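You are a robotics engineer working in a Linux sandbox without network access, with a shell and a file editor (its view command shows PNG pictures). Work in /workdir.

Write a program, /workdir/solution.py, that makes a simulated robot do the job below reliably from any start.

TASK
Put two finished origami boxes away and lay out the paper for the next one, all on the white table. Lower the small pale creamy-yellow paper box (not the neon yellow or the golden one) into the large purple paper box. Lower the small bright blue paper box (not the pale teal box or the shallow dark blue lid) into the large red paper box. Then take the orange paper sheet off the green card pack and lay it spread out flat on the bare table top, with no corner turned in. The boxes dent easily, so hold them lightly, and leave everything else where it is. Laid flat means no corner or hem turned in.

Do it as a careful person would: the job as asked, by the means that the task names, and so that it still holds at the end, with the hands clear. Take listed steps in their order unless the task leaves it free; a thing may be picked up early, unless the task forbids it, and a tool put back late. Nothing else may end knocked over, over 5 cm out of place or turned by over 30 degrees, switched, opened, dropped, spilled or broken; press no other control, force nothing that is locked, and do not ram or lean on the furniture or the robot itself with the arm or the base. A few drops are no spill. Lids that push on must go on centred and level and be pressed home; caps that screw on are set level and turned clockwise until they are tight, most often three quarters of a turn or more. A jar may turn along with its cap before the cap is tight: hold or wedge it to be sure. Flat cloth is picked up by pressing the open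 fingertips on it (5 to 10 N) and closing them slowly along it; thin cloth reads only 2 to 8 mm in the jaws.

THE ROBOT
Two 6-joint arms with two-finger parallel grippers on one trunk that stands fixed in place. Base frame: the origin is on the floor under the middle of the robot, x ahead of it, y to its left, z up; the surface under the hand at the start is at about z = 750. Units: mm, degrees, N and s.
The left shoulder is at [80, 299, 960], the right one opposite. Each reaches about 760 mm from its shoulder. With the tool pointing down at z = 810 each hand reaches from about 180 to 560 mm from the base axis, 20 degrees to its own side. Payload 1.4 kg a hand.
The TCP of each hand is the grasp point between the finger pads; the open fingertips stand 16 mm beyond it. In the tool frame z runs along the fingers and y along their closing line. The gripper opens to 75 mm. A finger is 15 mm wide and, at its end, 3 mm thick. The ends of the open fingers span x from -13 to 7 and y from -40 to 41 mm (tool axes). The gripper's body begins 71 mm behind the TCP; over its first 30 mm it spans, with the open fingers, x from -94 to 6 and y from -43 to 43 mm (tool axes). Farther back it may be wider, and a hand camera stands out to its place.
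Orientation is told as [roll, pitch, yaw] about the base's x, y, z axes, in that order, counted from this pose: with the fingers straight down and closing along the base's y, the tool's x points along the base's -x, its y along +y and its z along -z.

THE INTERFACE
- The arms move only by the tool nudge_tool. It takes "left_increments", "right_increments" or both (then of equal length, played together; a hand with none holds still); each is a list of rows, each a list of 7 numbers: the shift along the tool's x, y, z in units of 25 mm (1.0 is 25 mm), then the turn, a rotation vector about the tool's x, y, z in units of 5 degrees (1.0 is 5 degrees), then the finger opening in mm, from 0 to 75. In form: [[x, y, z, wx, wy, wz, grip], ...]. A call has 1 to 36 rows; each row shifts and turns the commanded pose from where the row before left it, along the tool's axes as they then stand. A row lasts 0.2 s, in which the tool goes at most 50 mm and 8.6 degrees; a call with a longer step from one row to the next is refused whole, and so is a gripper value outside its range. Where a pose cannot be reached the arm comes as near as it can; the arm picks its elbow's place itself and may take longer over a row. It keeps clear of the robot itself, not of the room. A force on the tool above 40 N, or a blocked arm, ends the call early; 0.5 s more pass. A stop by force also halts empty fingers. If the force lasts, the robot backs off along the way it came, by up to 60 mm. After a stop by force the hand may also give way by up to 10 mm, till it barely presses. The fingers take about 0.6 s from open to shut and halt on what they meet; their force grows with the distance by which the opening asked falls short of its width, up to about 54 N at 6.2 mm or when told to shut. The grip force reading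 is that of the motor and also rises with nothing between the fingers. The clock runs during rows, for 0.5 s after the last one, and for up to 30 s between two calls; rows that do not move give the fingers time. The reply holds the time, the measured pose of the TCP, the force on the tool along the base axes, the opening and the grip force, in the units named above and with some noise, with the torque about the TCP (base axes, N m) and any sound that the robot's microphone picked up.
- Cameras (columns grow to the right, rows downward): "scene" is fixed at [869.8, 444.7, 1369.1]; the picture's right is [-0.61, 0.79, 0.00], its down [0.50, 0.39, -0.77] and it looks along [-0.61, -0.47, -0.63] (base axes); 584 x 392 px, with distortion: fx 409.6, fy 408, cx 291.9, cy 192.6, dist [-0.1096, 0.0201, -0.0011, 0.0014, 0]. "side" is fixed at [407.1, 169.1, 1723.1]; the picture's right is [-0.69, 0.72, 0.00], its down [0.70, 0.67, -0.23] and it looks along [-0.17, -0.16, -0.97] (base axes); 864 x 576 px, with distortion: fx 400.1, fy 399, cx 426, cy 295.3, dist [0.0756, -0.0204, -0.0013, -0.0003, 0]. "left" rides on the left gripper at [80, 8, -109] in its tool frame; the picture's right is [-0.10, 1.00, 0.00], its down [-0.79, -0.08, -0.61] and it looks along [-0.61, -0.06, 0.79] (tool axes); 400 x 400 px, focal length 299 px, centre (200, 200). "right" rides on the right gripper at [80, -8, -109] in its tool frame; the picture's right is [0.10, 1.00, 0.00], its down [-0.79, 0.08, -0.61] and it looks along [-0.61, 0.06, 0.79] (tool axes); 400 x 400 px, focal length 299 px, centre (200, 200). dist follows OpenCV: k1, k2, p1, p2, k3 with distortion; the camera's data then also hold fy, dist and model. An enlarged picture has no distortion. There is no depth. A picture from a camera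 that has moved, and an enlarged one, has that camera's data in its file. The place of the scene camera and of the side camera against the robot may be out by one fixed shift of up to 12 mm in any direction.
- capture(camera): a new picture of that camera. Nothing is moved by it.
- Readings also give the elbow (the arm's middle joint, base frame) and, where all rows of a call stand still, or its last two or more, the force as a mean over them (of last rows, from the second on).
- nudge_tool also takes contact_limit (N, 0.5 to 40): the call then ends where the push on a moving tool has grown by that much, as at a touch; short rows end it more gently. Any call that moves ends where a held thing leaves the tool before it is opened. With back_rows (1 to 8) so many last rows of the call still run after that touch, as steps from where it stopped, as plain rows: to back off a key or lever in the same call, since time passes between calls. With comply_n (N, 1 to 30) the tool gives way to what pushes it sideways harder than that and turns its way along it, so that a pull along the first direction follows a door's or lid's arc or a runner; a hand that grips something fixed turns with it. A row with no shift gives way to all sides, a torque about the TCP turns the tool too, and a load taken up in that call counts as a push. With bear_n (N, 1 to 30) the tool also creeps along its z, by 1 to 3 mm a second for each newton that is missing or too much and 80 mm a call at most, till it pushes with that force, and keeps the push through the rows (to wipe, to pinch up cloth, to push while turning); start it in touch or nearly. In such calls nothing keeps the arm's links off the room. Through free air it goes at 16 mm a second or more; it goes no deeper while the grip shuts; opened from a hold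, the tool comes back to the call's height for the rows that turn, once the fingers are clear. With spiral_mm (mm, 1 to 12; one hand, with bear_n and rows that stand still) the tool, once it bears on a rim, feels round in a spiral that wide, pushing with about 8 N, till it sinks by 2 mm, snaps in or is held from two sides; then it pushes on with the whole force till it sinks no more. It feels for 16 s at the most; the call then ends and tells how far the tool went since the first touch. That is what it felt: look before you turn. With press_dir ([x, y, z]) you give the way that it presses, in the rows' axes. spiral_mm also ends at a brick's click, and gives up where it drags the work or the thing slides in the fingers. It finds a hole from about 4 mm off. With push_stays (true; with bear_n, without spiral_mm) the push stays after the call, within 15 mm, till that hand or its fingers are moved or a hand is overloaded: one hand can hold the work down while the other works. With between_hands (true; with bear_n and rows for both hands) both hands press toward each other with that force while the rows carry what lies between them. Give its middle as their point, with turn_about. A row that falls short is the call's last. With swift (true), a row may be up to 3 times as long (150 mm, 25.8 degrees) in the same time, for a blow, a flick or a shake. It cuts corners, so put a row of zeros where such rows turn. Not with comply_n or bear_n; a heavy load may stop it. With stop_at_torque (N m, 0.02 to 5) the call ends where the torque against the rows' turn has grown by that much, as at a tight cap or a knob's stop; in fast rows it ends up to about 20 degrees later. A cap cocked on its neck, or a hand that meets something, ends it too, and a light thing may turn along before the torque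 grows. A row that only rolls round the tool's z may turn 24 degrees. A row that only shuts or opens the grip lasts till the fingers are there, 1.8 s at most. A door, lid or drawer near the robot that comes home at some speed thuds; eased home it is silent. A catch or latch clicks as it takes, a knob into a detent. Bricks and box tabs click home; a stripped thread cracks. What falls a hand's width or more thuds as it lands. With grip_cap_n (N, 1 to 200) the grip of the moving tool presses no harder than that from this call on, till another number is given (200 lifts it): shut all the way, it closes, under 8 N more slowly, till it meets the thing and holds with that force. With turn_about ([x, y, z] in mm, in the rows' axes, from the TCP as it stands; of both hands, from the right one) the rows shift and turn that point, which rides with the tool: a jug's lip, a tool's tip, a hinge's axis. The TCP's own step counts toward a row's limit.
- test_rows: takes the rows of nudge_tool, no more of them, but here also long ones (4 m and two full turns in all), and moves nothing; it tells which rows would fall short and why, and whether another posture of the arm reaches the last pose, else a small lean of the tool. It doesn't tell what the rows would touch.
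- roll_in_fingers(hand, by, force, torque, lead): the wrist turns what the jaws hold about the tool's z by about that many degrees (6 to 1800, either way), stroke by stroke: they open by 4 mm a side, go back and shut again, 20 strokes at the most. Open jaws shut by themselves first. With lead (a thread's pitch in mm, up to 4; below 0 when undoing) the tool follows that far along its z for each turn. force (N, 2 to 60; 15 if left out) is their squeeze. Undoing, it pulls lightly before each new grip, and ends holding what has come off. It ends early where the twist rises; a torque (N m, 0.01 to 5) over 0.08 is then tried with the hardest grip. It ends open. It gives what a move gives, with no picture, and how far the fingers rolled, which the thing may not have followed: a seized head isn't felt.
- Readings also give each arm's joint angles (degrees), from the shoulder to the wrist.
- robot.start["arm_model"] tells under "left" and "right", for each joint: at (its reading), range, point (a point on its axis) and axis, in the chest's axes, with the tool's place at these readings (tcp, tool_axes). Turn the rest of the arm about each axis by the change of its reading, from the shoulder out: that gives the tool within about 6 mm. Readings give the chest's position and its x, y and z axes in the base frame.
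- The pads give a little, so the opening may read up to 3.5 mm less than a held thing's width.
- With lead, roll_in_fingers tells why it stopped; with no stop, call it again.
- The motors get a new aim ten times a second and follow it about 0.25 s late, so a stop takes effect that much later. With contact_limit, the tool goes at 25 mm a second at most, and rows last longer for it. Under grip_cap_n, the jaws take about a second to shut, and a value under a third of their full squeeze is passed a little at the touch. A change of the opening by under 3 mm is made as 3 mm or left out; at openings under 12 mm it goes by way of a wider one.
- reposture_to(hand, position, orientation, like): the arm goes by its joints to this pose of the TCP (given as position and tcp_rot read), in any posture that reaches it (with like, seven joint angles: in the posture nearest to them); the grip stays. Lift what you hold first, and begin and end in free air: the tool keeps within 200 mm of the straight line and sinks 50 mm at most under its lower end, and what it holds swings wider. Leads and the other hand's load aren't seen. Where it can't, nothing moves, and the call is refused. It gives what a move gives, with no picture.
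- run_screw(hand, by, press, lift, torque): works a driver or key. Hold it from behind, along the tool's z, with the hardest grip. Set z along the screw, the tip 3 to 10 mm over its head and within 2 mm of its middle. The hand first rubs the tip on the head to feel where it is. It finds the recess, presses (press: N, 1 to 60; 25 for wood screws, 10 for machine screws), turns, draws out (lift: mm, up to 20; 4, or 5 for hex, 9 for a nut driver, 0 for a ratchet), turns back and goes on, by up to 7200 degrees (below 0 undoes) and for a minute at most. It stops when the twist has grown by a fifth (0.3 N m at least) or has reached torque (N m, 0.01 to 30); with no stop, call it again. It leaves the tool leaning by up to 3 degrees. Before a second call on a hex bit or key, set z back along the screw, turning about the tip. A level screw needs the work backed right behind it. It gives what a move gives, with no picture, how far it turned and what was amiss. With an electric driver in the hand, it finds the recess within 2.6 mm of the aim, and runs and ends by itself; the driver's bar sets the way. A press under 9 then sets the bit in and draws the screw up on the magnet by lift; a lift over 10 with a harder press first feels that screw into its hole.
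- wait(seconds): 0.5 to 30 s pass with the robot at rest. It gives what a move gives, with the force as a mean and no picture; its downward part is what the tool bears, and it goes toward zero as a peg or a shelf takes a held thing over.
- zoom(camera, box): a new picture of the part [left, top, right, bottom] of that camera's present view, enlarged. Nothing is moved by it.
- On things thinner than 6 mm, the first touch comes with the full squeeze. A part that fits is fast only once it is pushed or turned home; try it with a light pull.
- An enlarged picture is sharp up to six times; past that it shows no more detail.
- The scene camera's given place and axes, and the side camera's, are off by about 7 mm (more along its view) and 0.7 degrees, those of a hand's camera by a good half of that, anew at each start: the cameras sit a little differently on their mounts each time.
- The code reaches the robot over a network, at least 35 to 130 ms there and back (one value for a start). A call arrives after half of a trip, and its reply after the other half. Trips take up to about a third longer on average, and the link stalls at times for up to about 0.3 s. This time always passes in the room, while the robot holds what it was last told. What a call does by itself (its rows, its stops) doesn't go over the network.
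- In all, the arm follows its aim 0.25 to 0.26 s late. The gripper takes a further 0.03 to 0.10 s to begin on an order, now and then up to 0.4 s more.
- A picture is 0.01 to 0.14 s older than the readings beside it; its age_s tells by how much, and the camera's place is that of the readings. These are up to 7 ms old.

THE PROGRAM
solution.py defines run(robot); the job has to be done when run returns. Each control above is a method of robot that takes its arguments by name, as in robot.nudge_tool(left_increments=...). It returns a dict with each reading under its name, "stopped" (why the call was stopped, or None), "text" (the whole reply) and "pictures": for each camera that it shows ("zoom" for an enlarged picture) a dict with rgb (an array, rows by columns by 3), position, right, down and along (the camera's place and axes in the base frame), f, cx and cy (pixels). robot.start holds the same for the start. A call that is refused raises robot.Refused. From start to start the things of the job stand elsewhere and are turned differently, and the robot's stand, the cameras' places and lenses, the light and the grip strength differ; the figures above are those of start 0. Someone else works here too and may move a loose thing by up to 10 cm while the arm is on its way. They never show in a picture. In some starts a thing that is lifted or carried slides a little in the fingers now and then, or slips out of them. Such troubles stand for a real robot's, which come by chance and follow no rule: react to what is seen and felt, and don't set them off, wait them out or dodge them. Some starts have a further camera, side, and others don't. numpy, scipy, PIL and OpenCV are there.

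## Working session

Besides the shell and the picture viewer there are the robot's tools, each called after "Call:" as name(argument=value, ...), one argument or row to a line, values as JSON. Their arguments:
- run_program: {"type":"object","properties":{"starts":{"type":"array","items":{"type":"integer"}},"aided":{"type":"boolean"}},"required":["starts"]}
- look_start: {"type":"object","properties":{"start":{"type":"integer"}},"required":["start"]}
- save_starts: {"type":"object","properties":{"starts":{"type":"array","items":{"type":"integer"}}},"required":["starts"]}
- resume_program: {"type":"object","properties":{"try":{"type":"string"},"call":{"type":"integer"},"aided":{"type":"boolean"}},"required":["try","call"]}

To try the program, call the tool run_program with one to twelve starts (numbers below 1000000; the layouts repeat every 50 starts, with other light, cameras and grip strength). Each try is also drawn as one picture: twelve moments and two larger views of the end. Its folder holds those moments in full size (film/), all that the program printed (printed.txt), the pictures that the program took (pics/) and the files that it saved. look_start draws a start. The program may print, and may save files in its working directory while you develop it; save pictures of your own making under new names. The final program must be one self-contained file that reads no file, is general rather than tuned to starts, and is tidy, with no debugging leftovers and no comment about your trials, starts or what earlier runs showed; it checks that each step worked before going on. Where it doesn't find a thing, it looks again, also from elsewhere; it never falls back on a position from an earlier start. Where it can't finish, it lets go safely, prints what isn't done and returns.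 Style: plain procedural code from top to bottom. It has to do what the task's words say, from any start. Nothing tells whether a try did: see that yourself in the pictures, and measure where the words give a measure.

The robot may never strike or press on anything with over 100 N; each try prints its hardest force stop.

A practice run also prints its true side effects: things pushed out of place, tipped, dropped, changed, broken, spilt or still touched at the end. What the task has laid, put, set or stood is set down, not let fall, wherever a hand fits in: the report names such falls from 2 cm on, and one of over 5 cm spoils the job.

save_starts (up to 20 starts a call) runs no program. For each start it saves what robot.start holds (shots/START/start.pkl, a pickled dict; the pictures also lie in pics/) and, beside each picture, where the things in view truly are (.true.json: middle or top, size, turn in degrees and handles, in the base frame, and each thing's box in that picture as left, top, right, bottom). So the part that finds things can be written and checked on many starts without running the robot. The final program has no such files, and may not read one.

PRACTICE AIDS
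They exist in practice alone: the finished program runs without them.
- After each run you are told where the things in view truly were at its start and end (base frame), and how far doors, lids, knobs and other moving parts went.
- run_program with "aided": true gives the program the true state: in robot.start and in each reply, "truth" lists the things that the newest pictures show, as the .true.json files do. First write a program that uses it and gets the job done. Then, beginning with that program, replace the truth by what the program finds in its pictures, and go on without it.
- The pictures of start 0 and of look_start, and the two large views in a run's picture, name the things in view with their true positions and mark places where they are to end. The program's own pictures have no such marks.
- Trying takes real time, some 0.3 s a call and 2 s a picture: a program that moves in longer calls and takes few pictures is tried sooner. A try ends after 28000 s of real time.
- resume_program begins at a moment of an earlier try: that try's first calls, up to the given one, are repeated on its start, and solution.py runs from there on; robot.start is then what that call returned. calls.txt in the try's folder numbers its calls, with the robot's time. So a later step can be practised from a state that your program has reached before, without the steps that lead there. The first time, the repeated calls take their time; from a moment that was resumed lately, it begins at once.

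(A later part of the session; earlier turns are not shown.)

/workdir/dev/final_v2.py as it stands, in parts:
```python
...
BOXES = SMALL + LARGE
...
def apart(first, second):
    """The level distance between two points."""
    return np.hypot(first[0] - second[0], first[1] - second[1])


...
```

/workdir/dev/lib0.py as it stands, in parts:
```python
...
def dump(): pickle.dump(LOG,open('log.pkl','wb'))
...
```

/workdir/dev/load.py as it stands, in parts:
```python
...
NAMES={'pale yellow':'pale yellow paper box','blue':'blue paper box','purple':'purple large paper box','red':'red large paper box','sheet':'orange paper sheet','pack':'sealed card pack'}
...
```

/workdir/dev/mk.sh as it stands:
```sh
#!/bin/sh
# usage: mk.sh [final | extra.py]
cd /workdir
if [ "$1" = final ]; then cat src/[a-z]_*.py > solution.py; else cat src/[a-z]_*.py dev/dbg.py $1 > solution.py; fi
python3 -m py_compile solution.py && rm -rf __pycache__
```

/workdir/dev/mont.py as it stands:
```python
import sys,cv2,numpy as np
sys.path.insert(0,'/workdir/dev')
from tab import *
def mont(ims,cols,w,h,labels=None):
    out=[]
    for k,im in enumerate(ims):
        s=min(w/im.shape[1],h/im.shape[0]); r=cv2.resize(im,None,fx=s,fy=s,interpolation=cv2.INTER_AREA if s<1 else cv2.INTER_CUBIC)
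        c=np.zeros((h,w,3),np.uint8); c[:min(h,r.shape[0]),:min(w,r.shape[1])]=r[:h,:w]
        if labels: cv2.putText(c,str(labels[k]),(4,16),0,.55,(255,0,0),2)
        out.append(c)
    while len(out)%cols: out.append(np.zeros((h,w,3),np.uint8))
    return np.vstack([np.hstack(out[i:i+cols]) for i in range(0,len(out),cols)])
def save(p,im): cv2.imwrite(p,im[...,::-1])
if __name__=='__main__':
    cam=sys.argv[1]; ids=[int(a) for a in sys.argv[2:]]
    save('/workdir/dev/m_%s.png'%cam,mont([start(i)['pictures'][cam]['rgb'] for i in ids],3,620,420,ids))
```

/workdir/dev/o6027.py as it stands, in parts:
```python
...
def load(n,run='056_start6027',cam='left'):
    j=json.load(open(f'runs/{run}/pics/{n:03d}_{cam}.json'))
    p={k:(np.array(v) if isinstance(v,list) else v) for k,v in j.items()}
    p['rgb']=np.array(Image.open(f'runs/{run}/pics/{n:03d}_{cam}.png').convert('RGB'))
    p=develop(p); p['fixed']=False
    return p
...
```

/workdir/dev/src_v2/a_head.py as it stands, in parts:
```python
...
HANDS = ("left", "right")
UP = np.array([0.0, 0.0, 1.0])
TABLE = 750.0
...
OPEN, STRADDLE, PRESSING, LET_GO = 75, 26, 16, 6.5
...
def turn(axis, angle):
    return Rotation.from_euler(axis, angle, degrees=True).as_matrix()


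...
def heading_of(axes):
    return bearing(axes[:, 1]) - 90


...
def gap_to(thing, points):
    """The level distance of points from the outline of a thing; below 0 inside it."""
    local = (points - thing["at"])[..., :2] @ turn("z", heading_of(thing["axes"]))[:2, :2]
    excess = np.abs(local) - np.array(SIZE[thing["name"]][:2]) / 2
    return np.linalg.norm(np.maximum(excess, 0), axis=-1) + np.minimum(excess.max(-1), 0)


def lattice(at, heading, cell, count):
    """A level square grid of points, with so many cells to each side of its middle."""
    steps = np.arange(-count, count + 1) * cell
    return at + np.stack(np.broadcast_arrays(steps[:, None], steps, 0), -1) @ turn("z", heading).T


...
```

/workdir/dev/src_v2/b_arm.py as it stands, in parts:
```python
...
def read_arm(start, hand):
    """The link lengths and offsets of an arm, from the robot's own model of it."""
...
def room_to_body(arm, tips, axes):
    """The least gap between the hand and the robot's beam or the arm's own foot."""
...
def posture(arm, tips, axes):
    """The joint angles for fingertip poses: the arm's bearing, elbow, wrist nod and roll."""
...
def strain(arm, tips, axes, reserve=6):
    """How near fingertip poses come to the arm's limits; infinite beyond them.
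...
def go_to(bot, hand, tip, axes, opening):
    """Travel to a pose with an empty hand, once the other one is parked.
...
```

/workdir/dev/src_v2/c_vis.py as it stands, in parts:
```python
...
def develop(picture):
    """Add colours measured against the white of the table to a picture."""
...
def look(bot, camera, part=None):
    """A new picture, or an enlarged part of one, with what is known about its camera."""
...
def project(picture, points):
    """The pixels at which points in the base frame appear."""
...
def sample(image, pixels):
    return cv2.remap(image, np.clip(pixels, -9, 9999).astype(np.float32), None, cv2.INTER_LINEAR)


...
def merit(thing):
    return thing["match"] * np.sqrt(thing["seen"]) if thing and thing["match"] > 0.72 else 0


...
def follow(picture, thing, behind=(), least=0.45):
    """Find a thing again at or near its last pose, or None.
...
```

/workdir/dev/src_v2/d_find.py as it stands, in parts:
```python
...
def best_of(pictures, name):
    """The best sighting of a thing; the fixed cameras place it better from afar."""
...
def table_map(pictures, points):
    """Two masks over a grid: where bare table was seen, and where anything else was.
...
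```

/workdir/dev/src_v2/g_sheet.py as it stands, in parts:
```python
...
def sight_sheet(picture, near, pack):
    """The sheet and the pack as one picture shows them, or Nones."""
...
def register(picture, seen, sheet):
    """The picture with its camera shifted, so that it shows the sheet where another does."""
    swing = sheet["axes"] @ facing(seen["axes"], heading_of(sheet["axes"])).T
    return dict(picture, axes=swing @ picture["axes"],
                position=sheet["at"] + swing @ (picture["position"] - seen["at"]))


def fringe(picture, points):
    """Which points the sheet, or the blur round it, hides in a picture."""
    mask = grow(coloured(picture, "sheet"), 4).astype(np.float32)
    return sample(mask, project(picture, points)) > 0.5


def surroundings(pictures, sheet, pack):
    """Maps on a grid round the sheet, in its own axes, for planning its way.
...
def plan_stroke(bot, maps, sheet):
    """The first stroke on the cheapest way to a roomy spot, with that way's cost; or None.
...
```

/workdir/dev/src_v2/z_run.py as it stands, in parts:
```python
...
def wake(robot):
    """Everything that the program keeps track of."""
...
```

```bash
cd /workdir; python3 - <<'E'
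from PIL import Image
fs=['195_scene','196_side','197_zoom','198_zoom','199_zoom','200_zoom']
ims=[Image.open(f'runs/063_start7040/pics/{f}.png').convert('RGB') for f in fs]
W=Image.new('RGB',(1350,900))
for i,im in enumerate(ims):
    im.thumbnail((450,450)); W.paste(im,(i%3*450,i//3*450))
W.save('dev/c.png')
E
sed -n 165,200p runs/063_start7040/calls.txt | tr '\n' ';'; cat src/d_find.py
```

```text
165 246.9 s capture;166 247.0 s capture;167 247.6 s zoom;168 247.7 s zoom;169 247.9 s zoom;170 248.0 s zoom;171 250.5 s capture;172 250.6 s capture;173 251.2 s zoom;174 251.2 s zoom;175 251.4 s zoom;176 251.5 s zoom;177 253.6 s capture;178 253.7 s capture;179 254.2 s zoom;180 254.3 s zoom;181 254.5 s zoom;182 254.6 s zoom;183 256.8 s capture;184 256.8 s capture;185 257.4 s zoom;186 257.4 s zoom;187 257.7 s zoom;188 257.8 s zoom;189 259.8 s capture;190 260.0 s capture;191 260.5 s zoom;192 260.6 s zoom;193 260.9 s zoom;194 260.9 s zoom;195 263.1 s capture;196 263.1 s capture;197 263.7 s zoom;198 263.8 s zoom;199 264.0 s zoom;200 264.1 s zoom;# ---------------------------------------------------------------- finding things

def calibrate_hands(bot):
    """Measure each hand camera against its fingertips, from a second place if need be."""
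    for hand in HANDS:
        picture = develop(bot["reading_at_start"]["pictures"][hand])
        for outward in (0, 60, 120):
            if outward or bot["grip"][hand] < OPEN - 1:
                park(bot, hand, outward)
                set_fingers(bot, hand, OPEN)
                picture = look(bot, hand)
            shift = mount_error(picture, *tool(bot, hand))
            if shift is not None:
                bot["mount"][hand] = shift
                break


def others(name):
    return [other for other in BOXES if other != name]


def best_of(pictures, name):
    """The best sighting of a thing; the fixed cameras place it better from afar."""
    height = TABLE + (13 if name in ("pale yellow", "sheet") else 0)
    behind = others(name) if name in BOXES else ()
    best, worth = None, 0
    for picture in pictures:
        thing = locate(picture, name, height, behind=behind)
        if merit(thing) * (1 if picture["fixed"] else 0.85) > worth:
            best, worth = thing, merit(thing) * (1 if picture["fixed"] else 0.85)
    return best


def overview(bot):
    """Pictures from the fixed cameras with the hands parked; notes where the boxes are."""
    for hand in HANDS:
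        park(bot, hand)
    pictures = [look(bot, camera) for camera in bot["lens"]]
    sightings = [best_of(pictures, name) for name in BOXES]
    bot["things"] = {thing["name"]: thing for thing in sightings if thing}
    return pictures


def find(bot, name, pictures):
    """A thing as the pictures show it, else as a search with the hands does; or None."""
    thing = best_of(pictures, name)
    for (x, y, heading), hand in itertools.product(LOOKOUTS, HANDS):
        if merit(thing) > 0.48:
            break
        side = 1 if hand == "left" else -1
        go_to(bot, hand, np.array([x, side * y, TABLE + 210]), pointing(side * heading, 12), OPEN)
        views = [look(bot, camera) for camera in (hand, *bot["lens"])]
        thing = max(thing, best_of(views, name), key=merit)
    return thing


def close_views(bot, point, radius):
    """Yield lists of pictures round a point: the fixed cameras', then some from a hand."""
    pictures = [look_at(bot, camera, point, radius) for camera in bot["lens"]]
    yield [picture for picture in pictures if picture]
    poses = []
    for hand, heading, lean in itertools.product(HANDS, range(-150, 180, 30), (-12, 0, 12, 24)):
        axes = pointing(heading, lean)
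        tip = point + axes @ CAMERA * min(radius, 220) / -CAMERA[2]
        poses.append((strain(bot["arm"][hand], tip, axes)[0] + lean / 40, heading, hand, tip, axes))
    for _ in range(2):
        cost, heading, hand, tip, axes = min(poses, key=lambda pose: pose[0])
        poses = [pose for pose in poses if abs(wrap(pose[1] - heading)) > 45]
        if np.isfinite(cost) and go_to(bot, hand, tip, axes, OPEN):
            yield [look(bot, hand)]


def find_again(bot, box, pictures):
    """A box seen before: in the overview, else in enlarged pictures, else by a search."""
    name = box["name"]
    seen = bot["things"].get(name)
    if seen is None or apart(seen["at"], box["at"]) > 50:
        closer = next(close_views(bot, box["at"] + UP * 20, 110))
        seen = max([None] + [follow(picture, box, others(name)) for picture in closer], key=merit)
    return seen or find(bot, name, pictures)


def in_sight(picture, points):
    """Which points a picture shows, leaving out those behind the robot or seen too flat."""
    eye = picture["position"]
    rays = points - eye
    rays /= np.linalg.norm(rays, axis=-1, keepdims=True)
    clear = sample(np.ones(picture["hue"].shape, np.float32), project(picture, points)) > 0.99
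    clear &= rays @ picture["axes"][:, 2] > 0.5
    clear &= rays[..., 2] < (-0.3 if picture["fixed"] else -0.6)
    for height in np.linspace(*BEAM[:, 2], 4):
        hit = (eye + rays * (height - eye[2]) / np.minimum(rays[..., 2:], -0.01))[..., :2]
        clear &= ~((hit > BEAM[0, :2] - 15) & (hit < BEAM[1, :2] + 15)).all(-1)
    limbs = picture["limbs"] - eye
    distance = np.linalg.norm(limbs, axis=1)
    return clear & (rays @ limbs.T < np.sqrt(np.maximum(distance ** 2 - 75 ** 2, 0))).all(-1)


def table_map(pictures, points):
    """Two masks over a grid: where bare table was seen, and where anything else was.

    The first picture that shows a place decides. Grey edges beside a coloured thing
    are its shadow; elsewhere they belong to something white.
    """
    bare, taken = np.zeros((2, *points.shape[:2]), bool)
    for picture in pictures:
        brightness = np.log(np.maximum(cv2.GaussianBlur(picture["value"], (0, 0), 0.8), 0.05))
        robot = dull(picture, 0.35, 0.07) if picture["fixed"] else dull(picture, 0.5, 0.16)
        masks = (cv2.morphologyEx(brightness, cv2.MORPH_GRADIENT, np.ones((3, 3))) > 0.07,
                 cv2.GaussianBlur(picture["saturation"], (0, 0), 1.0) > 0.085, grow(robot, 3))
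        pixels = project(picture, points)
        rough, tinted, dark = (sample(mask.astype(np.float32), pixels) > 0.5 for mask in masks)
        tinted = without_crumbs(tinted)
        other = tinted | without_crumbs(rough & ~grow(tinted, 4))
        known = in_sight(picture, points) & ~(dark | bare | taken)
        bare |= known & ~other
        taken |= known & other
    return bare, taken
```

View /workdir/dev/c.png

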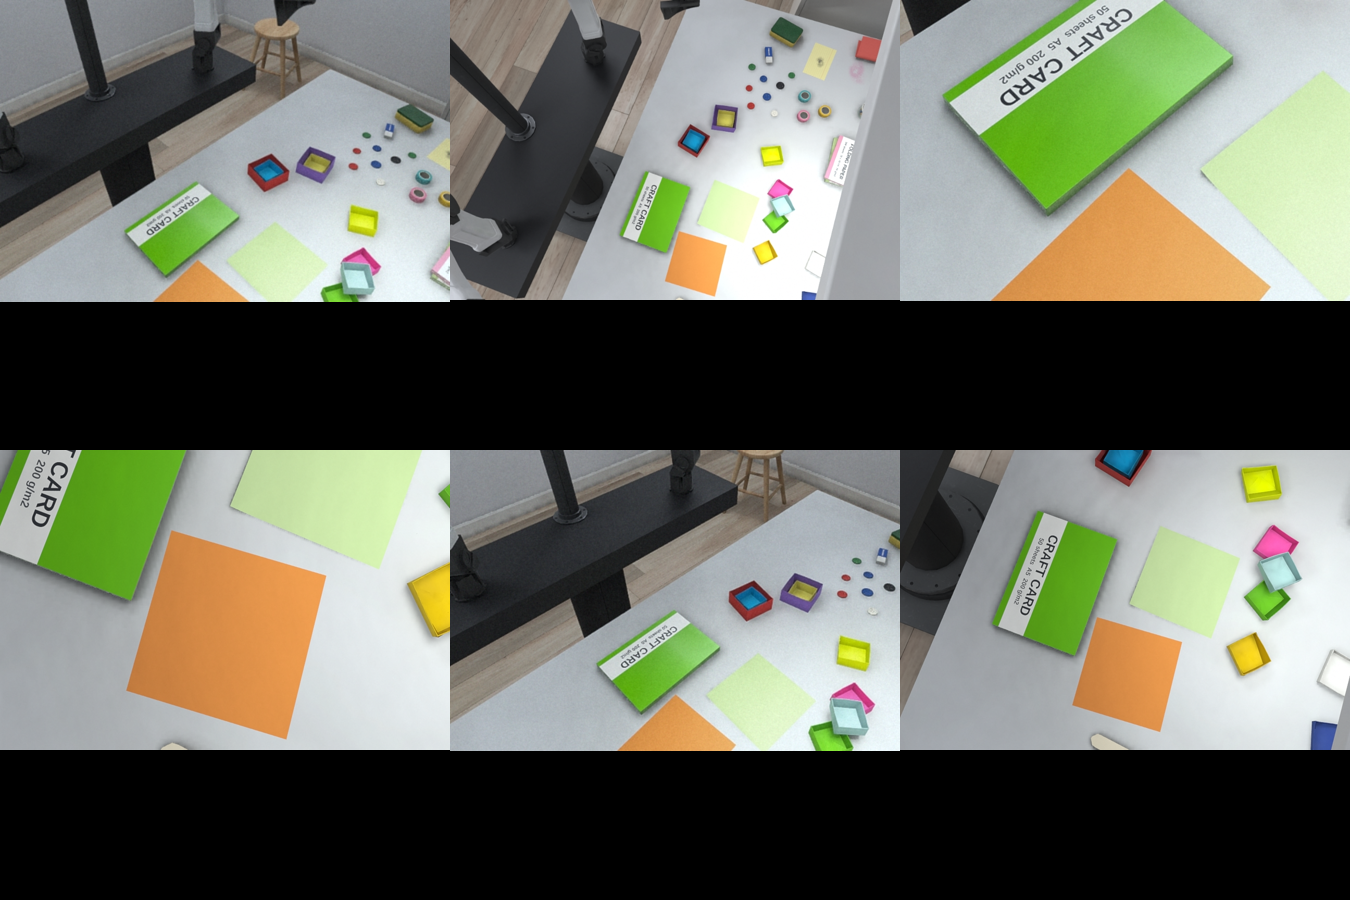

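```bash
cd /workdir; cat > dev/x_insp.py <<'E'

def dev_run(robot):
    bot = wake(robot) if False else None
E
sed -n 150,166p runs/063_start7040/calls.txt | tr '\n' ';'; cat dev/load.py | head -40; cat runs/063_start7040/pics/197_zoom.json; sed -n 1,120p src/c_vis.py
```

```text
150 212.9 s nudge_tool;151 213.8 s nudge_tool;152 213.9 s capture;153 217.3 s nudge_tool;154 219.0 s nudge_tool;155 221.6 s nudge_tool;156 224.1 s nudge_tool;157 227.7 s nudge_tool;158 232.5 s nudge_tool;159 233.7 s nudge_tool;160 235.0 s nudge_tool;161 238.2 s nudge_tool;162 240.4 s nudge_tool;163 242.1 s nudge_tool;164 246.9 s nudge_tool;165 246.9 s capture;166 247.0 s capture;import glob,sys,types,json,pickle,numpy as np,cv2
sys.path.insert(0,'/workdir/dev')
from mont import mont,save,truth,start
src=''.join(open(f).read() for f in sorted(glob.glob('/workdir/src/[a-z]_*.py')))
open('/tmp/sol.py','w').write(src)
exec(compile(src,'/tmp/sol.py','exec'),globals())
NAMES={'pale yellow':'pale yellow paper box','blue':'blue paper box','purple':'purple large paper box','red':'red large paper box','sheet':'orange paper sheet','pack':'sealed card pack'}
np.set_printoptions(precision=2,suppress=True,linewidth=200)
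def true_thing(T,n):
    t=T[NAMES[n]]
    if n=='sheet':
        c=np.array(t['own_corners']); return dict(name=n,at=c.mean(0),axes=turn('z',bearing(c[1]-c[0])))
    return dict(name=n,at=np.array([*t['centre'][:2],t['foot_top_z'][0]]),axes=turn('z',t['yaw']))
def draw(pic,ts,k=1):
    im=cv2.resize(pic['rgb'],None,fx=k,fy=k,interpolation=cv2.INTER_CUBIC)
    for t in ts:
        if t is None: continue
        uv=np.clip((project(pic,corners(t['name'],t['at'],t['axes']))+.5)*k-.5,-5000,5000)
        for a in range(8):
            for b in range(a):
                if (CORNERS[a]!=CORNERS[b]).sum()==1: cv2.line(im,*[tuple(np.round(uv[c]*4).astype(int).tolist()) for c in(a,b)],(255,255,255) if t['name'] in BOXES else (0,0,255),1,cv2.LINE_AA,2)
    return im
{"position": [834.8, -357.9, 1439.0], "right": [0.7001, 0.7141, 0.0], "down": [0.4771, -0.4677, -0.7441], "along": [-0.5314, 0.5209, -0.6681], "f": 1174.0, "cx": 385.6, "cy": -146.7, "age_s": 0.071}# ---------------------------------------------------------------- pictures

def develop(picture):
    """Add colours measured against the white of the table to a picture."""
    rgb = cv2.GaussianBlur(picture["rgb"].astype(np.float32), (0, 0), 0.7)
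    top = rgb.max(2)
    grey = (top - rgb.min(2) < 0.22 * top) & (top < 250)
    white = np.full(3, 200, np.float32)
    if grey.any():
        white = np.median(rgb[grey & (top >= np.percentile(top[grey], 70))], 0)
    even = rgb / white * (white.mean() / max(white.mean(), 110))
    hue, saturation, value = cv2.split(cv2.cvtColor(even, cv2.COLOR_RGB2HSV))
    saturation[rgb.min(2) > 248] = 0
    return dict(picture, fixed=True, even=even, hue=hue, saturation=saturation, value=value,
                axes=np.array([picture["right"], picture["down"], picture["along"]]).T,
                focus=np.array([picture["f"], picture.get("fy", picture["f"])]),
                centre=np.array([picture["cx"], picture["cy"]]) - 0.5)


def limb_points(bot, hand):
    """Points strung along an arm and its hand."""
    arm, (tip, axes) = bot["arm"][hand], tool(bot, hand)
    wrist = tip + axes @ arm["wrist"]
    joints = [arm["foot"] - UP * 80, arm["foot"], np.array(bot["reading"][hand + "_elbow"]),
              wrist - axes[:, 2] * arm["last"], tip + axes @ [-35, 0, -50]]
    return np.vstack([np.linspace(a, b, 7) for a, b in zip(joints, joints[1:])]
                     + [tip + axes @ [45, 0, -125]])


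def look(bot, camera, part=None):
    """A new picture, or an enlarged part of one, with what is known about its camera."""
    if part is None:
        picture = develop(bot["robot"].capture(camera=camera)["pictures"][camera])
    else:
        picture = develop(bot["robot"].zoom(camera=camera, box=part)["pictures"]["zoom"])
    picture.update(camera=camera, fixed=camera not in HANDS)
    picture["limbs"] = np.vstack([limb_points(bot, hand) for hand in HANDS if hand != camera])
    if camera in HANDS:
        picture["position"] = picture["position"] - tool(bot, camera)[1] @ bot["mount"][camera]
    return picture


def look_at(bot, camera, point, radius):
    """An enlarged picture of the table round a point from a fixed camera, or None."""
    whole = bot["lens"][camera]
    rim = [point + radius * turn("z", angle)[:, 0] for angle in range(0, 360, 30)]
    pixels, size = project(whole, np.array(rim)), whole["hue"].shape[::-1]
    low, high = np.clip(pixels.min(0), 0, size), np.clip(pixels.max(0), 0, size)
    if (high - low).min() > 40:
        return look(bot, camera, [int(value) for value in (*low, *high)])
    return None


def project(picture, points):
    """The pixels at which points in the base frame appear."""
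    local = (points - picture["position"]) @ picture["axes"]
    x, y = (local[..., k] / np.maximum(local[..., 2], 1) for k in (0, 1))
    if "dist" in picture:
        k1, k2, p1, p2 = picture["dist"][:4]
        r2 = np.minimum(x * x + y * y, 2.5)
        radial = 1 + k1 * r2 + k2 * r2 * r2
        x, y = (x * radial + 2 * p1 * x * y + p2 * (r2 + 2 * x * x),
                y * radial + 2 * p2 * x * y + p1 * (r2 + 2 * y * y))
    return np.stack([x, y], -1) * picture["focus"] + picture["centre"]


def ground(picture, pixel, height):
    """The point at a given height that a pixel shows."""
    flat = (pixel - picture["centre"]) / picture["focus"]
    if "dist" in picture:
        flat = cv2.undistortPoints(flat.reshape(1, 1, 2), np.eye(3), np.array(picture["dist"]))
    ray = picture["axes"] @ [*flat.ravel(), 1]
    return picture["position"] + ray * (height - picture["position"][2]) / min(ray[2], -0.01)


def sample(image, pixels):
    return cv2.remap(image, np.clip(pixels, -9, 9999).astype(np.float32), None, cv2.INTER_LINEAR)


def polygon(shape, pixels):
    """A mask of the convex hull of some pixels."""
    mask = np.zeros(shape, np.uint8)
    hull = cv2.convexHull(np.round(np.clip(pixels, -9999, 9999) * 4).astype(np.int32))
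    return cv2.fillConvexPoly(mask, hull, 1, shift=2) > 0


def area(pixels):
    return max(cv2.contourArea(cv2.convexHull(pixels.astype(np.float32))), 1)


def despeckle(mask):
    return cv2.morphologyEx(mask.astype(np.uint8), cv2.MORPH_OPEN, np.ones((3, 3))) > 0


def grow(mask, pixels):
    return cv2.dilate(mask.astype(np.uint8), np.ones((2 * pixels + 1,) * 2)) > 0


def without_crumbs(mask):
    parts = ndimage.label(mask, np.ones((3, 3)))[0]
    return mask & (np.bincount(parts.ravel()) > 4)[parts]


def dull(picture, value, chroma):
    """Where a picture is dark and grey, as the robot's own parts are."""
    return (picture["value"] < value) & (picture["saturation"] * picture["value"] < chroma)


def coloured(picture, name):
    hue, tolerance, least, most = COLOUR[name]
    off, saturation = wrap(picture["hue"] - hue), picture["saturation"]
    if name == "pale yellow":
        most = most - 0.03 * np.maximum(off, 0)  # neon yellow is greener and stronger
    return ((np.abs(off) < tolerance) & (saturation > least) & (saturation <= most)
            & (saturation * picture["value"] > 0.07))


def evidence(picture, name, behind=()):
    """Per pixel: 1 for the thing's colour, 0 where it may be hidden, else -1."""
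    hidden = dull(picture, 0.42, 0.07)
```

```bash
cd /workdir; cat > dev/o7040.py <<'E'
exec(open('/workdir/dev/load.py').read())
from PIL import Image
def pic(n):
    j=json.load(open(f'/workdir/runs/063_start7040/pics/{n}.json'))
    p={k:(np.array(v) if isinstance(v,list) else v) for k,v in j.items()}
    p['rgb']=np.array(Image.open(f'/workdir/runs/063_start7040/pics/{n}.png').convert('RGB'))
    p=develop(p); p['limbs']=np.array([[0,0,5000.]]); p['camera']=n; return p
P=[pic(n) for n in ('195_scene','196_side')]
sheet=best_of(P,'sheet'); print(sheet['at'],sheet['match'],sheet['seen'])
heading = heading_of(sheet["axes"])
level = dict(sheet, at=sheet["at"] * [1, 1, 0] + UP * TABLE, axes=turn("z", heading))
points = lattice(level["at"], heading, 2, 45)
margin = np.abs(gap_to(level, points) - 6) < 1.5
ims=[]
registered=[]
for picture in [pic('197_zoom'),pic('198_zoom')]:
    seen = follow(picture, level); print(seen and (seen['at'],seen['match'],seen['seen'],merit(seen)))
    if merit(seen) > 0.65: registered.append(register(picture, seen, level))
bare, taken = table_map(registered, points)
im=np.zeros((*bare.shape,3),np.uint8); im[bare]=200; im[taken]=(255,0,0); ims.append(im.copy())
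for picture in registered: taken &= ~fringe(picture, points)
im=np.zeros((*bare.shape,3),np.uint8); im[bare]=200; im[taken]=(255,0,0); im[margin,2]=255;im[margin,1]=0; ims.append(im.copy())
print(taken[margin].sum(), bare[margin].mean(), gap_to(level,points)[taken].min())
for picture in registered:
    ims.append(sample(picture['rgb'],project(picture,points)))
Image.fromarray(cv2.resize(np.hstack(ims),None,fx=4,fy=4,interpolation=cv2.INTER_NEAREST)).save('/workdir/dev/c.png')
# the next stroke
st=pickle.load(open(sorted(glob.glob('/workdir/shots/*/start.pkl'))[0],'rb'))
bot={'arm':{h:read_arm(st,h) for h in HANDS}}
reg=[];pack=None
for picture in [pic('199_zoom'),pic('200_zoom')]:
    seen, sp = sight_sheet(picture, sheet["at"], pack or dict(name='pack',at=np.array([410,-80,750.]),axes=turn('z',90)))
    if seen and not reg: sheet,pack=seen,sp
    if seen: reg.append(register(picture, seen, sheet))
maps=surroundings(reg,sheet,pack); print('room',maps['room'][36,36],maps['room'].max(), sheet['at'])
stroke=plan_stroke(bot,maps,sheet); print(stroke)
hand, axes, start = stroke["hand"], stroke["axes"], stroke["points"][0]
for back, height in ((60, 70), (30, 70), (0, 70), (0, 45), (0, 130)):
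    hover = start + UP * height + turn("z", heading_of(axes)) @ [-back, 0, 0]
    widened = hover + np.outer((-20, 20), axes[:, 1]); print(back,height,strain(bot["arm"][hand], widened, axes), posture(bot['arm'][hand],widened,axes).T.ravel())
E
python3 dev/o7040.py
```

```text
[ 582.21 -180.9   751.94] 0.9644284572342127 0.9810876058353779
(array([ 583.24, -182.04,  752.66]), np.float64(0.98100538382433), np.float64(0.4787723037938098), np.float64(0.6787907264889234))
(array([ 581.94, -181.08,  755.86]), np.float64(0.9890578580462982), np.float64(0.9958115079610176), np.float64(0.9869843540720142))
325 0.482484076433121 2.999999999999943
room 15.0 19.5 [ 582.06 -180.95  752.62]
{'hand': 'right', 'axes': array([[-0.,  1.,  0.],
       [ 1.,  0.,  0.],
       [ 0.,  0., -1.]]), 'cost': np.float32(61.701363), 'points': [array([ 558.55, -227.87,  752.62]), array([ 567.53, -227.18,  752.62])]}
60 70 [0.51  inf] [ 10.77  42.    69.01 100.77   9.96   0.    89.44  99.96]
30 70 [0.3 inf] [ 7.27 44.74 67.74 97.27  6.71  3.72 87.65 96.71]
0 70 [0.16  inf] [ 3.71 46.33 67.01 93.71  3.43 12.06 83.45 93.43]
0 45 [0.13  inf] [ 3.71 49.42 62.47 93.71  3.43 20.28 76.5  93.43]
0 130 [0.96  inf] [ 3.71 34.44 79.87 93.71  3.43  0.   95.94 93.43]
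```

View /workdir/dev/c.png

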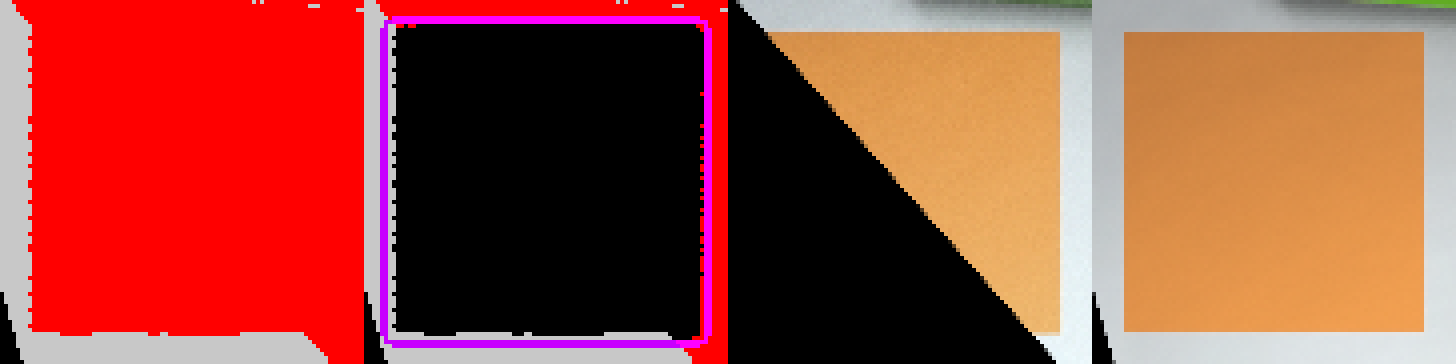

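```bash
cd /workdir; cat > dev/wb.py <<'E'
import glob,json,sys,numpy as np,cv2,pickle
from PIL import Image
from multiprocessing import Pool
def old(rgb):
    top = rgb.max(2)
    grey = (top - rgb.min(2) < 0.22 * top) & (top < 250)
    if not grey.any(): return np.full(3,200.)
    return np.median(rgb[grey & (top >= np.percentile(top[grey], 70))], 0)
def one(d):
    out=[]; cams={}
    for f in sorted(glob.glob(d+'/pics/*.png')):
        j=json.load(open(f[:-3]+'json')); cam=f.split('_')[-1][:-4]
        if cam in('scene','side'): cams[cam]=np.array(j['position'])
        z=cam=='zoom'
        if z: cam=min(cams,key=lambda c:np.linalg.norm(cams[c]-j['position']))
        rgb=cv2.GaussianBlur(np.array(Image.open(f).convert('RGB')).astype(np.float32),(0,0),0.7)
        out.append((f,cam,z,old(rgb)))
    return out
if __name__=='__main__':
    ds=sorted(glob.glob('runs/05[126]_*')+glob.glob('runs/063_*'))
    R=Pool(4).map(one,ds); pickle.dump(R,open('dev/wb.pkl','wb'))
    n=0;bad=[]
    for r in R:
        for cam in('scene','side','left','right'):
            s=[x for x in r if x[1]==cam]
            if not s: continue
            c=np.array([x[3]/x[3].mean() for x in s]); m=np.median(c,0)
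            dev=np.ptp(c/m,axis=1); n+=len(s)
            bad+=[(round(float(v),3),x[0][5:],cam,np.round(x[3]),np.round(m,2)) for v,x in zip(dev,s) if v>0.05]
    print(n,len(bad)); 
    for b in sorted(bad,key=lambda b:-b[0])[::max(1,len(bad)//30)]: print(*b)
E
nproc; time python3 dev/wb.py
```

```text
2
2668 17
0.108 063_start7040/pics/221_zoom.png scene [222. 242. 210.] [0.98 1.03 0.99]
0.108 063_start7040/pics/233_zoom.png scene [221. 242. 210.] [0.98 1.03 0.99]
0.108 063_start7040/pics/257_zoom.png scene [221. 242. 210.] [0.98 1.03 0.99]
0.107 063_start7040/pics/227_zoom.png scene [221. 242. 210.] [0.98 1.03 0.99]
0.107 063_start7040/pics/275_zoom.png scene [222. 242. 210.] [0.98 1.03 0.99]
0.106 063_start7040/pics/197_zoom.png scene [221. 242. 211.] [0.98 1.03 0.99]
0.106 063_start7040/pics/209_zoom.png scene [222. 242. 210.] [0.98 1.03 0.99]
0.106 063_start7040/pics/215_zoom.png scene [221. 242. 211.] [0.98 1.03 0.99]
0.106 063_start7040/pics/245_zoom.png scene [221. 242. 210.] [0.98 1.03 0.99]
0.106 063_start7040/pics/251_zoom.png scene [221. 242. 210.] [0.98 1.03 0.99]
0.106 063_start7040/pics/269_zoom.png scene [221. 242. 211.] [0.98 1.03 0.99]
0.105 063_start7040/pics/203_zoom.png scene [221. 242. 211.] [0.98 1.03 0.99]
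0.105 063_start7040/pics/263_zoom.png scene [221. 242. 211.] [0.98 1.03 0.99]
0.104 063_start7040/pics/239_zoom.png scene [221. 242. 211.] [0.98 1.03 0.99]
0.102 052_start5009/pics/004_left.png left [135. 127. 126.] [0.99 0.99 1.02]
0.059 063_start7040/pics/076_zoom.png scene [197. 205. 211.] [0.98 1.03 0.99]
0.051 063_start7040/pics/138_zoom.png scene [198. 204. 208.] [0.98 1.03 0.99]
real	0m49.046s
user	1m28.429s
sys	0m2.428s
```

```bash
cd /workdir; cat > dev/wb2.py <<'E'
import glob,json,sys,numpy as np,cv2,pickle
from PIL import Image
from multiprocessing import Pool
def new(rgb):
    top = rgb.max(2)
    greys = rgb[(top - rgb.min(2) < 0.22 * top) & (top < 250) & (top>20)]
    light = greys[greys.max(1) >= 0.6*np.percentile(greys.max(1), 90)]
    casts = light / light.mean(1, keepdims=True)
    cast = np.median(casts, 0)
    return cast*np.median(greys[greys.max(1) >= np.percentile(greys.max(1), 70)], 0).mean()
def one(r):
    return [new(cv2.GaussianBlur(np.array(Image.open(x[0]).convert('RGB')).astype(np.float32),(0,0),0.7)) for x in r]
if __name__=='__main__':
    R=pickle.load(open('dev/wb.pkl','rb')); N=Pool(2).map(one,R)
    d=[];bad=[];devs=[]
    for r,nn in zip(R,N):
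        for x,n in zip(r,nn): d.append((np.ptp(n/x[3]),x[0],np.round(x[3]),np.round(n)))
        for cam in('scene','side','left','right'):
            s=[(x,n) for x,n in zip(r,nn) if x[1]==cam]
            if not s: continue
            c=np.array([n/n.mean() for x,n in s]); dev=np.ptp(c/np.median(c,0),axis=1)
            c0=np.array([x[3]/x[3].mean() for x,n in s]); dev0=np.ptp(c0/np.median(c0,0),axis=1)
            devs+=list(zip(dev,dev0))
            bad+=[(round(float(v),3),x[0][5:],np.round(n)) for v,(x,n) in zip(dev,s) if v>0.04]
    print('new-old',np.percentile([x[0] for x in d],[50,90,99,100])); print('dev new/old',np.percentile(devs,[50,90,99,100],axis=0))
    for b in sorted(bad,key=lambda b:-b[0])[:15]: print(*b)
    print(); [print(round(float(x[0]),3),*x[1:]) for x in sorted(d,key=lambda x:-x[0])[10:30]]
E
python3 dev/wb2.py
```

```text
new-old [0.00776157 0.01655784 0.05382286 0.15586722]
dev new/old [[0.00329179 0.00481722]
 [0.01137028 0.01701829]
 [0.02025074 0.03531617]
 [0.19390327 0.10766453]]
0.194 052_start5009/pics/004_left.png [141. 128. 121.]

0.154 runs/063_start7040/pics/215_zoom.png [221. 242. 211.] [217. 227. 230.]
0.153 runs/063_start7040/pics/203_zoom.png [221. 242. 211.] [217. 227. 230.]
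0.153 runs/063_start7040/pics/263_zoom.png [221. 242. 211.] [217. 227. 230.]
0.153 runs/063_start7040/pics/239_zoom.png [221. 242. 211.] [217. 227. 230.]
0.089 runs/052_start5009/pics/004_left.png [135. 127. 126.] [141. 128. 121.]
0.066 runs/051_start5000/pics/178_zoom.png [215. 217. 209.] [211. 212. 218.]
0.063 runs/063_start7040/pics/174_zoom.png [205. 214. 205.] [201. 209. 213.]
0.058 runs/063_start7040/pics/142_zoom.png [206. 215. 207.] [202. 211. 215.]
0.057 runs/052_start5007/pics/138_right.png [169. 171. 170.] [165. 171. 175.]
0.057 runs/051_start5000/pics/206_zoom.png [219. 226. 219.] [217. 220. 226.]
0.055 runs/063_start7040/pics/229_zoom.png [201. 211. 203.] [198. 206. 210.]
0.055 runs/063_start7040/pics/211_zoom.png [201. 210. 203.] [198. 206. 210.]
0.054 runs/063_start7040/pics/241_zoom.png [201. 210. 203.] [198. 206. 210.]
0.054 runs/051_start5001/pics/156_zoom.png [209. 212. 202.] [206. 208. 209.]
0.054 runs/063_start7040/pics/247_zoom.png [201. 210. 203.] [198. 206. 210.]
0.054 runs/063_start7040/pics/253_zoom.png [201. 210. 203.] [198. 206. 210.]
0.054 runs/063_start7040/pics/217_zoom.png [201. 210. 203.] [198. 206. 210.]
0.054 runs/063_start7040/pics/235_zoom.png [201. 210. 203.] [198. 206. 210.]
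0.054 runs/063_start7040/pics/277_zoom.png [201. 210. 203.] [198. 206. 210.]
0.054 runs/063_start7040/pics/265_zoom.png [201. 210. 203.] [198. 206. 210.]
```

```bash
cd /workdir; python3 - <<'E'
p='src/c_vis.py'; s=open(p).read()
s=s.replace('''    """Add colours measured against the white of the table to a picture."""
''','''    """Add colours measured against the white of the table to a picture.

    Pale paper may be brighter than the table, so the white's cast is that of most light greys.
    """
''').replace('''        white = np.median(rgb[grey & (top >= np.percentile(top[grey], 70))], 0)
''','''        level = np.median(rgb[grey & (top >= np.percentile(top[grey], 70))], 0).mean()
        light = rgb[grey & (top >= 0.6 * np.percentile(top[grey], 90))]
        white = level * np.median(light / light.mean(1, keepdims=True), 0)
''')
open(p,'w').write(s)
p='src/g_sheet.py'; s=open(p).read()
old='''        hand, axes, start = stroke["hand"], stroke["axes"], stroke["points"][0]
        for back, height in ((60, 70), (30, 70), (0, 70), (0, 45), (0, 130)):
            hover = start + UP * height + turn("z", heading_of(axes)) @ [-back, 0, 0]
            widened = hover + np.outer((-20, 20), axes[:, 1])
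            seen = (strain(bot["arm"][hand], widened, axes).max() < (3 if back else np.inf)
                    and go_to(bot, hand, hover, axes, OPEN) and follow(look(bot, hand), sheet))
'''
new='''        hand, axes, start = stroke["hand"], stroke["axes"], stroke["points"][0]
        arm, spread = bot["arm"][hand], np.outer((-20, 20), axes[:, 1])
        for back, height in ((60, 70), (30, 70), (0, 70), (0, 45), (0, 130)):
            hover = start + UP * height + turn("z", heading_of(axes)) @ [-back, 0, 0]
            seen = (strain(arm, hover, axes, 6 if height == 70 else 0)[0] < (3 if back else np.inf)
                    and room_to_body(arm, hover + spread, axes).min() > 12
                    and go_to(bot, hand, hover, axes, OPEN) and follow(look(bot, hand), sheet))
'''
assert old in s
open(p,'w').write(s.replace(old,new))
E
ls shots | wc -l; cat dev/mont.py | head -30; python3 dev/o7040.py
```

```text
70
import sys,cv2,numpy as np
sys.path.insert(0,'/workdir/dev')
from tab import *
def mont(ims,cols,w,h,labels=None):
    out=[]
    for k,im in enumerate(ims):
        s=min(w/im.shape[1],h/im.shape[0]); r=cv2.resize(im,None,fx=s,fy=s,interpolation=cv2.INTER_AREA if s<1 else cv2.INTER_CUBIC)
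        c=np.zeros((h,w,3),np.uint8); c[:min(h,r.shape[0]),:min(w,r.shape[1])]=r[:h,:w]
        if labels: cv2.putText(c,str(labels[k]),(4,16),0,.55,(255,0,0),2)
        out.append(c)
    while len(out)%cols: out.append(np.zeros((h,w,3),np.uint8))
    return np.vstack([np.hstack(out[i:i+cols]) for i in range(0,len(out),cols)])
def save(p,im): cv2.imwrite(p,im[...,::-1])
if __name__=='__main__':
    cam=sys.argv[1]; ids=[int(a) for a in sys.argv[2:]]
    save('/workdir/dev/m_%s.png'%cam,mont([start(i)['pictures'][cam]['rgb'] for i in ids],3,620,420,ids))
[ 582.21 -180.89  751.85] 0.9639288569144684 0.9807161278673214
(array([ 583.01, -181.89,  752.43]), np.float64(0.9838004163021509), np.float64(0.482260825941401), np.float64(0.6832002157052909))
(array([ 581.94, -181.08,  755.89]), np.float64(0.9895059972735207), np.float64(0.9959349398244155), np.float64(0.9874927484841326))
0 1.0 10.999999999999957
room 15.0 19.5 [ 582.05 -180.95  752.62]
{'hand': 'right', 'axes': array([[-0.,  1.,  0.],
       [ 1.,  0.,  0.],
       [ 0.,  0., -1.]]), 'cost': np.float32(61.704445), 'points': [array([ 558.55, -227.87,  752.62]), array([ 567.52, -227.19,  752.62])]}
60 70 [0.51  inf] [ 10.77  42.    69.01 100.77   9.96   0.    89.44  99.96]
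30 70 [0.3 inf] [ 7.27 44.74 67.74 97.27  6.71  3.74 87.64 96.71]
0 70 [0.16  inf] [ 3.71 46.33 67.01 93.71  3.43 12.06 83.45 93.43]
0 45 [0.13  inf] [ 3.71 49.42 62.46 93.71  3.43 20.29 76.5  93.43]
0 130 [0.96  inf] [ 3.71 34.45 79.87 93.71  3.43  0.   95.94 93.43]
```

```bash
cd /workdir; cat > dev/reg.py <<'E'
exec(open('/workdir/dev/load.py').read())
from multiprocessing import Pool
import os
OLD={}; exec(open('/workdir/dev/final_v2.py').read(),OLD)
def one(d):
    st=pickle.load(open(d+'/start.pkl','rb')); T={}
    for f in glob.glob(d+'/pics/*.true.json'):
        j=json.load(open(f)); j=j if isinstance(j,list) else j.get('things',j.get('truth'))
        for t in j: T[t['name']]=t
    out=[]
    for dev in (OLD['develop'],develop):
        P=[dev(p) for c,p in st['pictures'].items() if c not in HANDS]
        r={}
        for n in BOXES+('sheet',):
            t=best_of(P,n)
            r[n]=None if NAMES[n] not in T else (merit(t), None if t is None else apart(t['at'],T[NAMES[n]]['centre']))
        out.append(r)
    return d,out
if __name__=='__main__':
    R=Pool(2).map(one,sorted(glob.glob('/workdir/shots/*')))
    for k in (0,1):
        for n in BOXES+('sheet',):
            v=[o[k][n] for d,o in R if o[k][n]]
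            print(k,n,len(v),'missed',sum(x[1] is None for x in v),'merit',np.percentile([x[0] for x in v],[0,5,50]),'err',np.percentile([x[1] for x in v if x[1] is not None],[50,95,100]))
    for d,o in R:
        for n in o[0]:
            if o[0][n] and abs(o[0][n][0]-o[1][n][0])>0.05: print(d[-6:],n,o[0][n],o[1][n])
E
time python3 dev/reg.py
```

```text
0 pale yellow 70 missed 0 merit [0.88 0.9  0.93] err [ 9.03 30.52 46.56]
0 blue 70 missed 0 merit [0.69 0.7  0.75] err [ 8.6  21.48 25.99]
0 purple 70 missed 0 merit [0.87 0.88 0.93] err [ 8.45 15.99 22.48]
0 red 70 missed 0 merit [0.85 0.88 0.92] err [ 8.57 18.54 27.33]
0 sheet 70 missed 0 merit [0.74 0.79 0.91] err [ 9.   24.88 27.94]
1 pale yellow 70 missed 0 merit [0.89 0.9  0.93] err [ 8.83 30.54 41.43]
1 blue 70 missed 0 merit [0.69 0.7  0.75] err [ 8.6  21.49 26.04]
1 purple 70 missed 0 merit [0.87 0.88 0.93] err [ 8.51 15.97 22.48]
1 red 70 missed 0 merit [0.85 0.88 0.92] err [ 8.36 18.54 27.34]
1 sheet 70 missed 0 merit [0.74 0.79 0.91] err [ 9.07 25.05 27.93]
real	0m43.862s
user	1m24.200s
sys	0m1.104s
```

```bash
cd /workdir; sh dev/mk.sh final; awk 'length>100' solution.py | wc -l; md5sum solution.py; cp solution.py dev/final_v3.py; rm -rf dev/src_v3; cp -r src dev/src_v3
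```

```text
0
63147ca1a644ee503295295172e36155  solution.py
```

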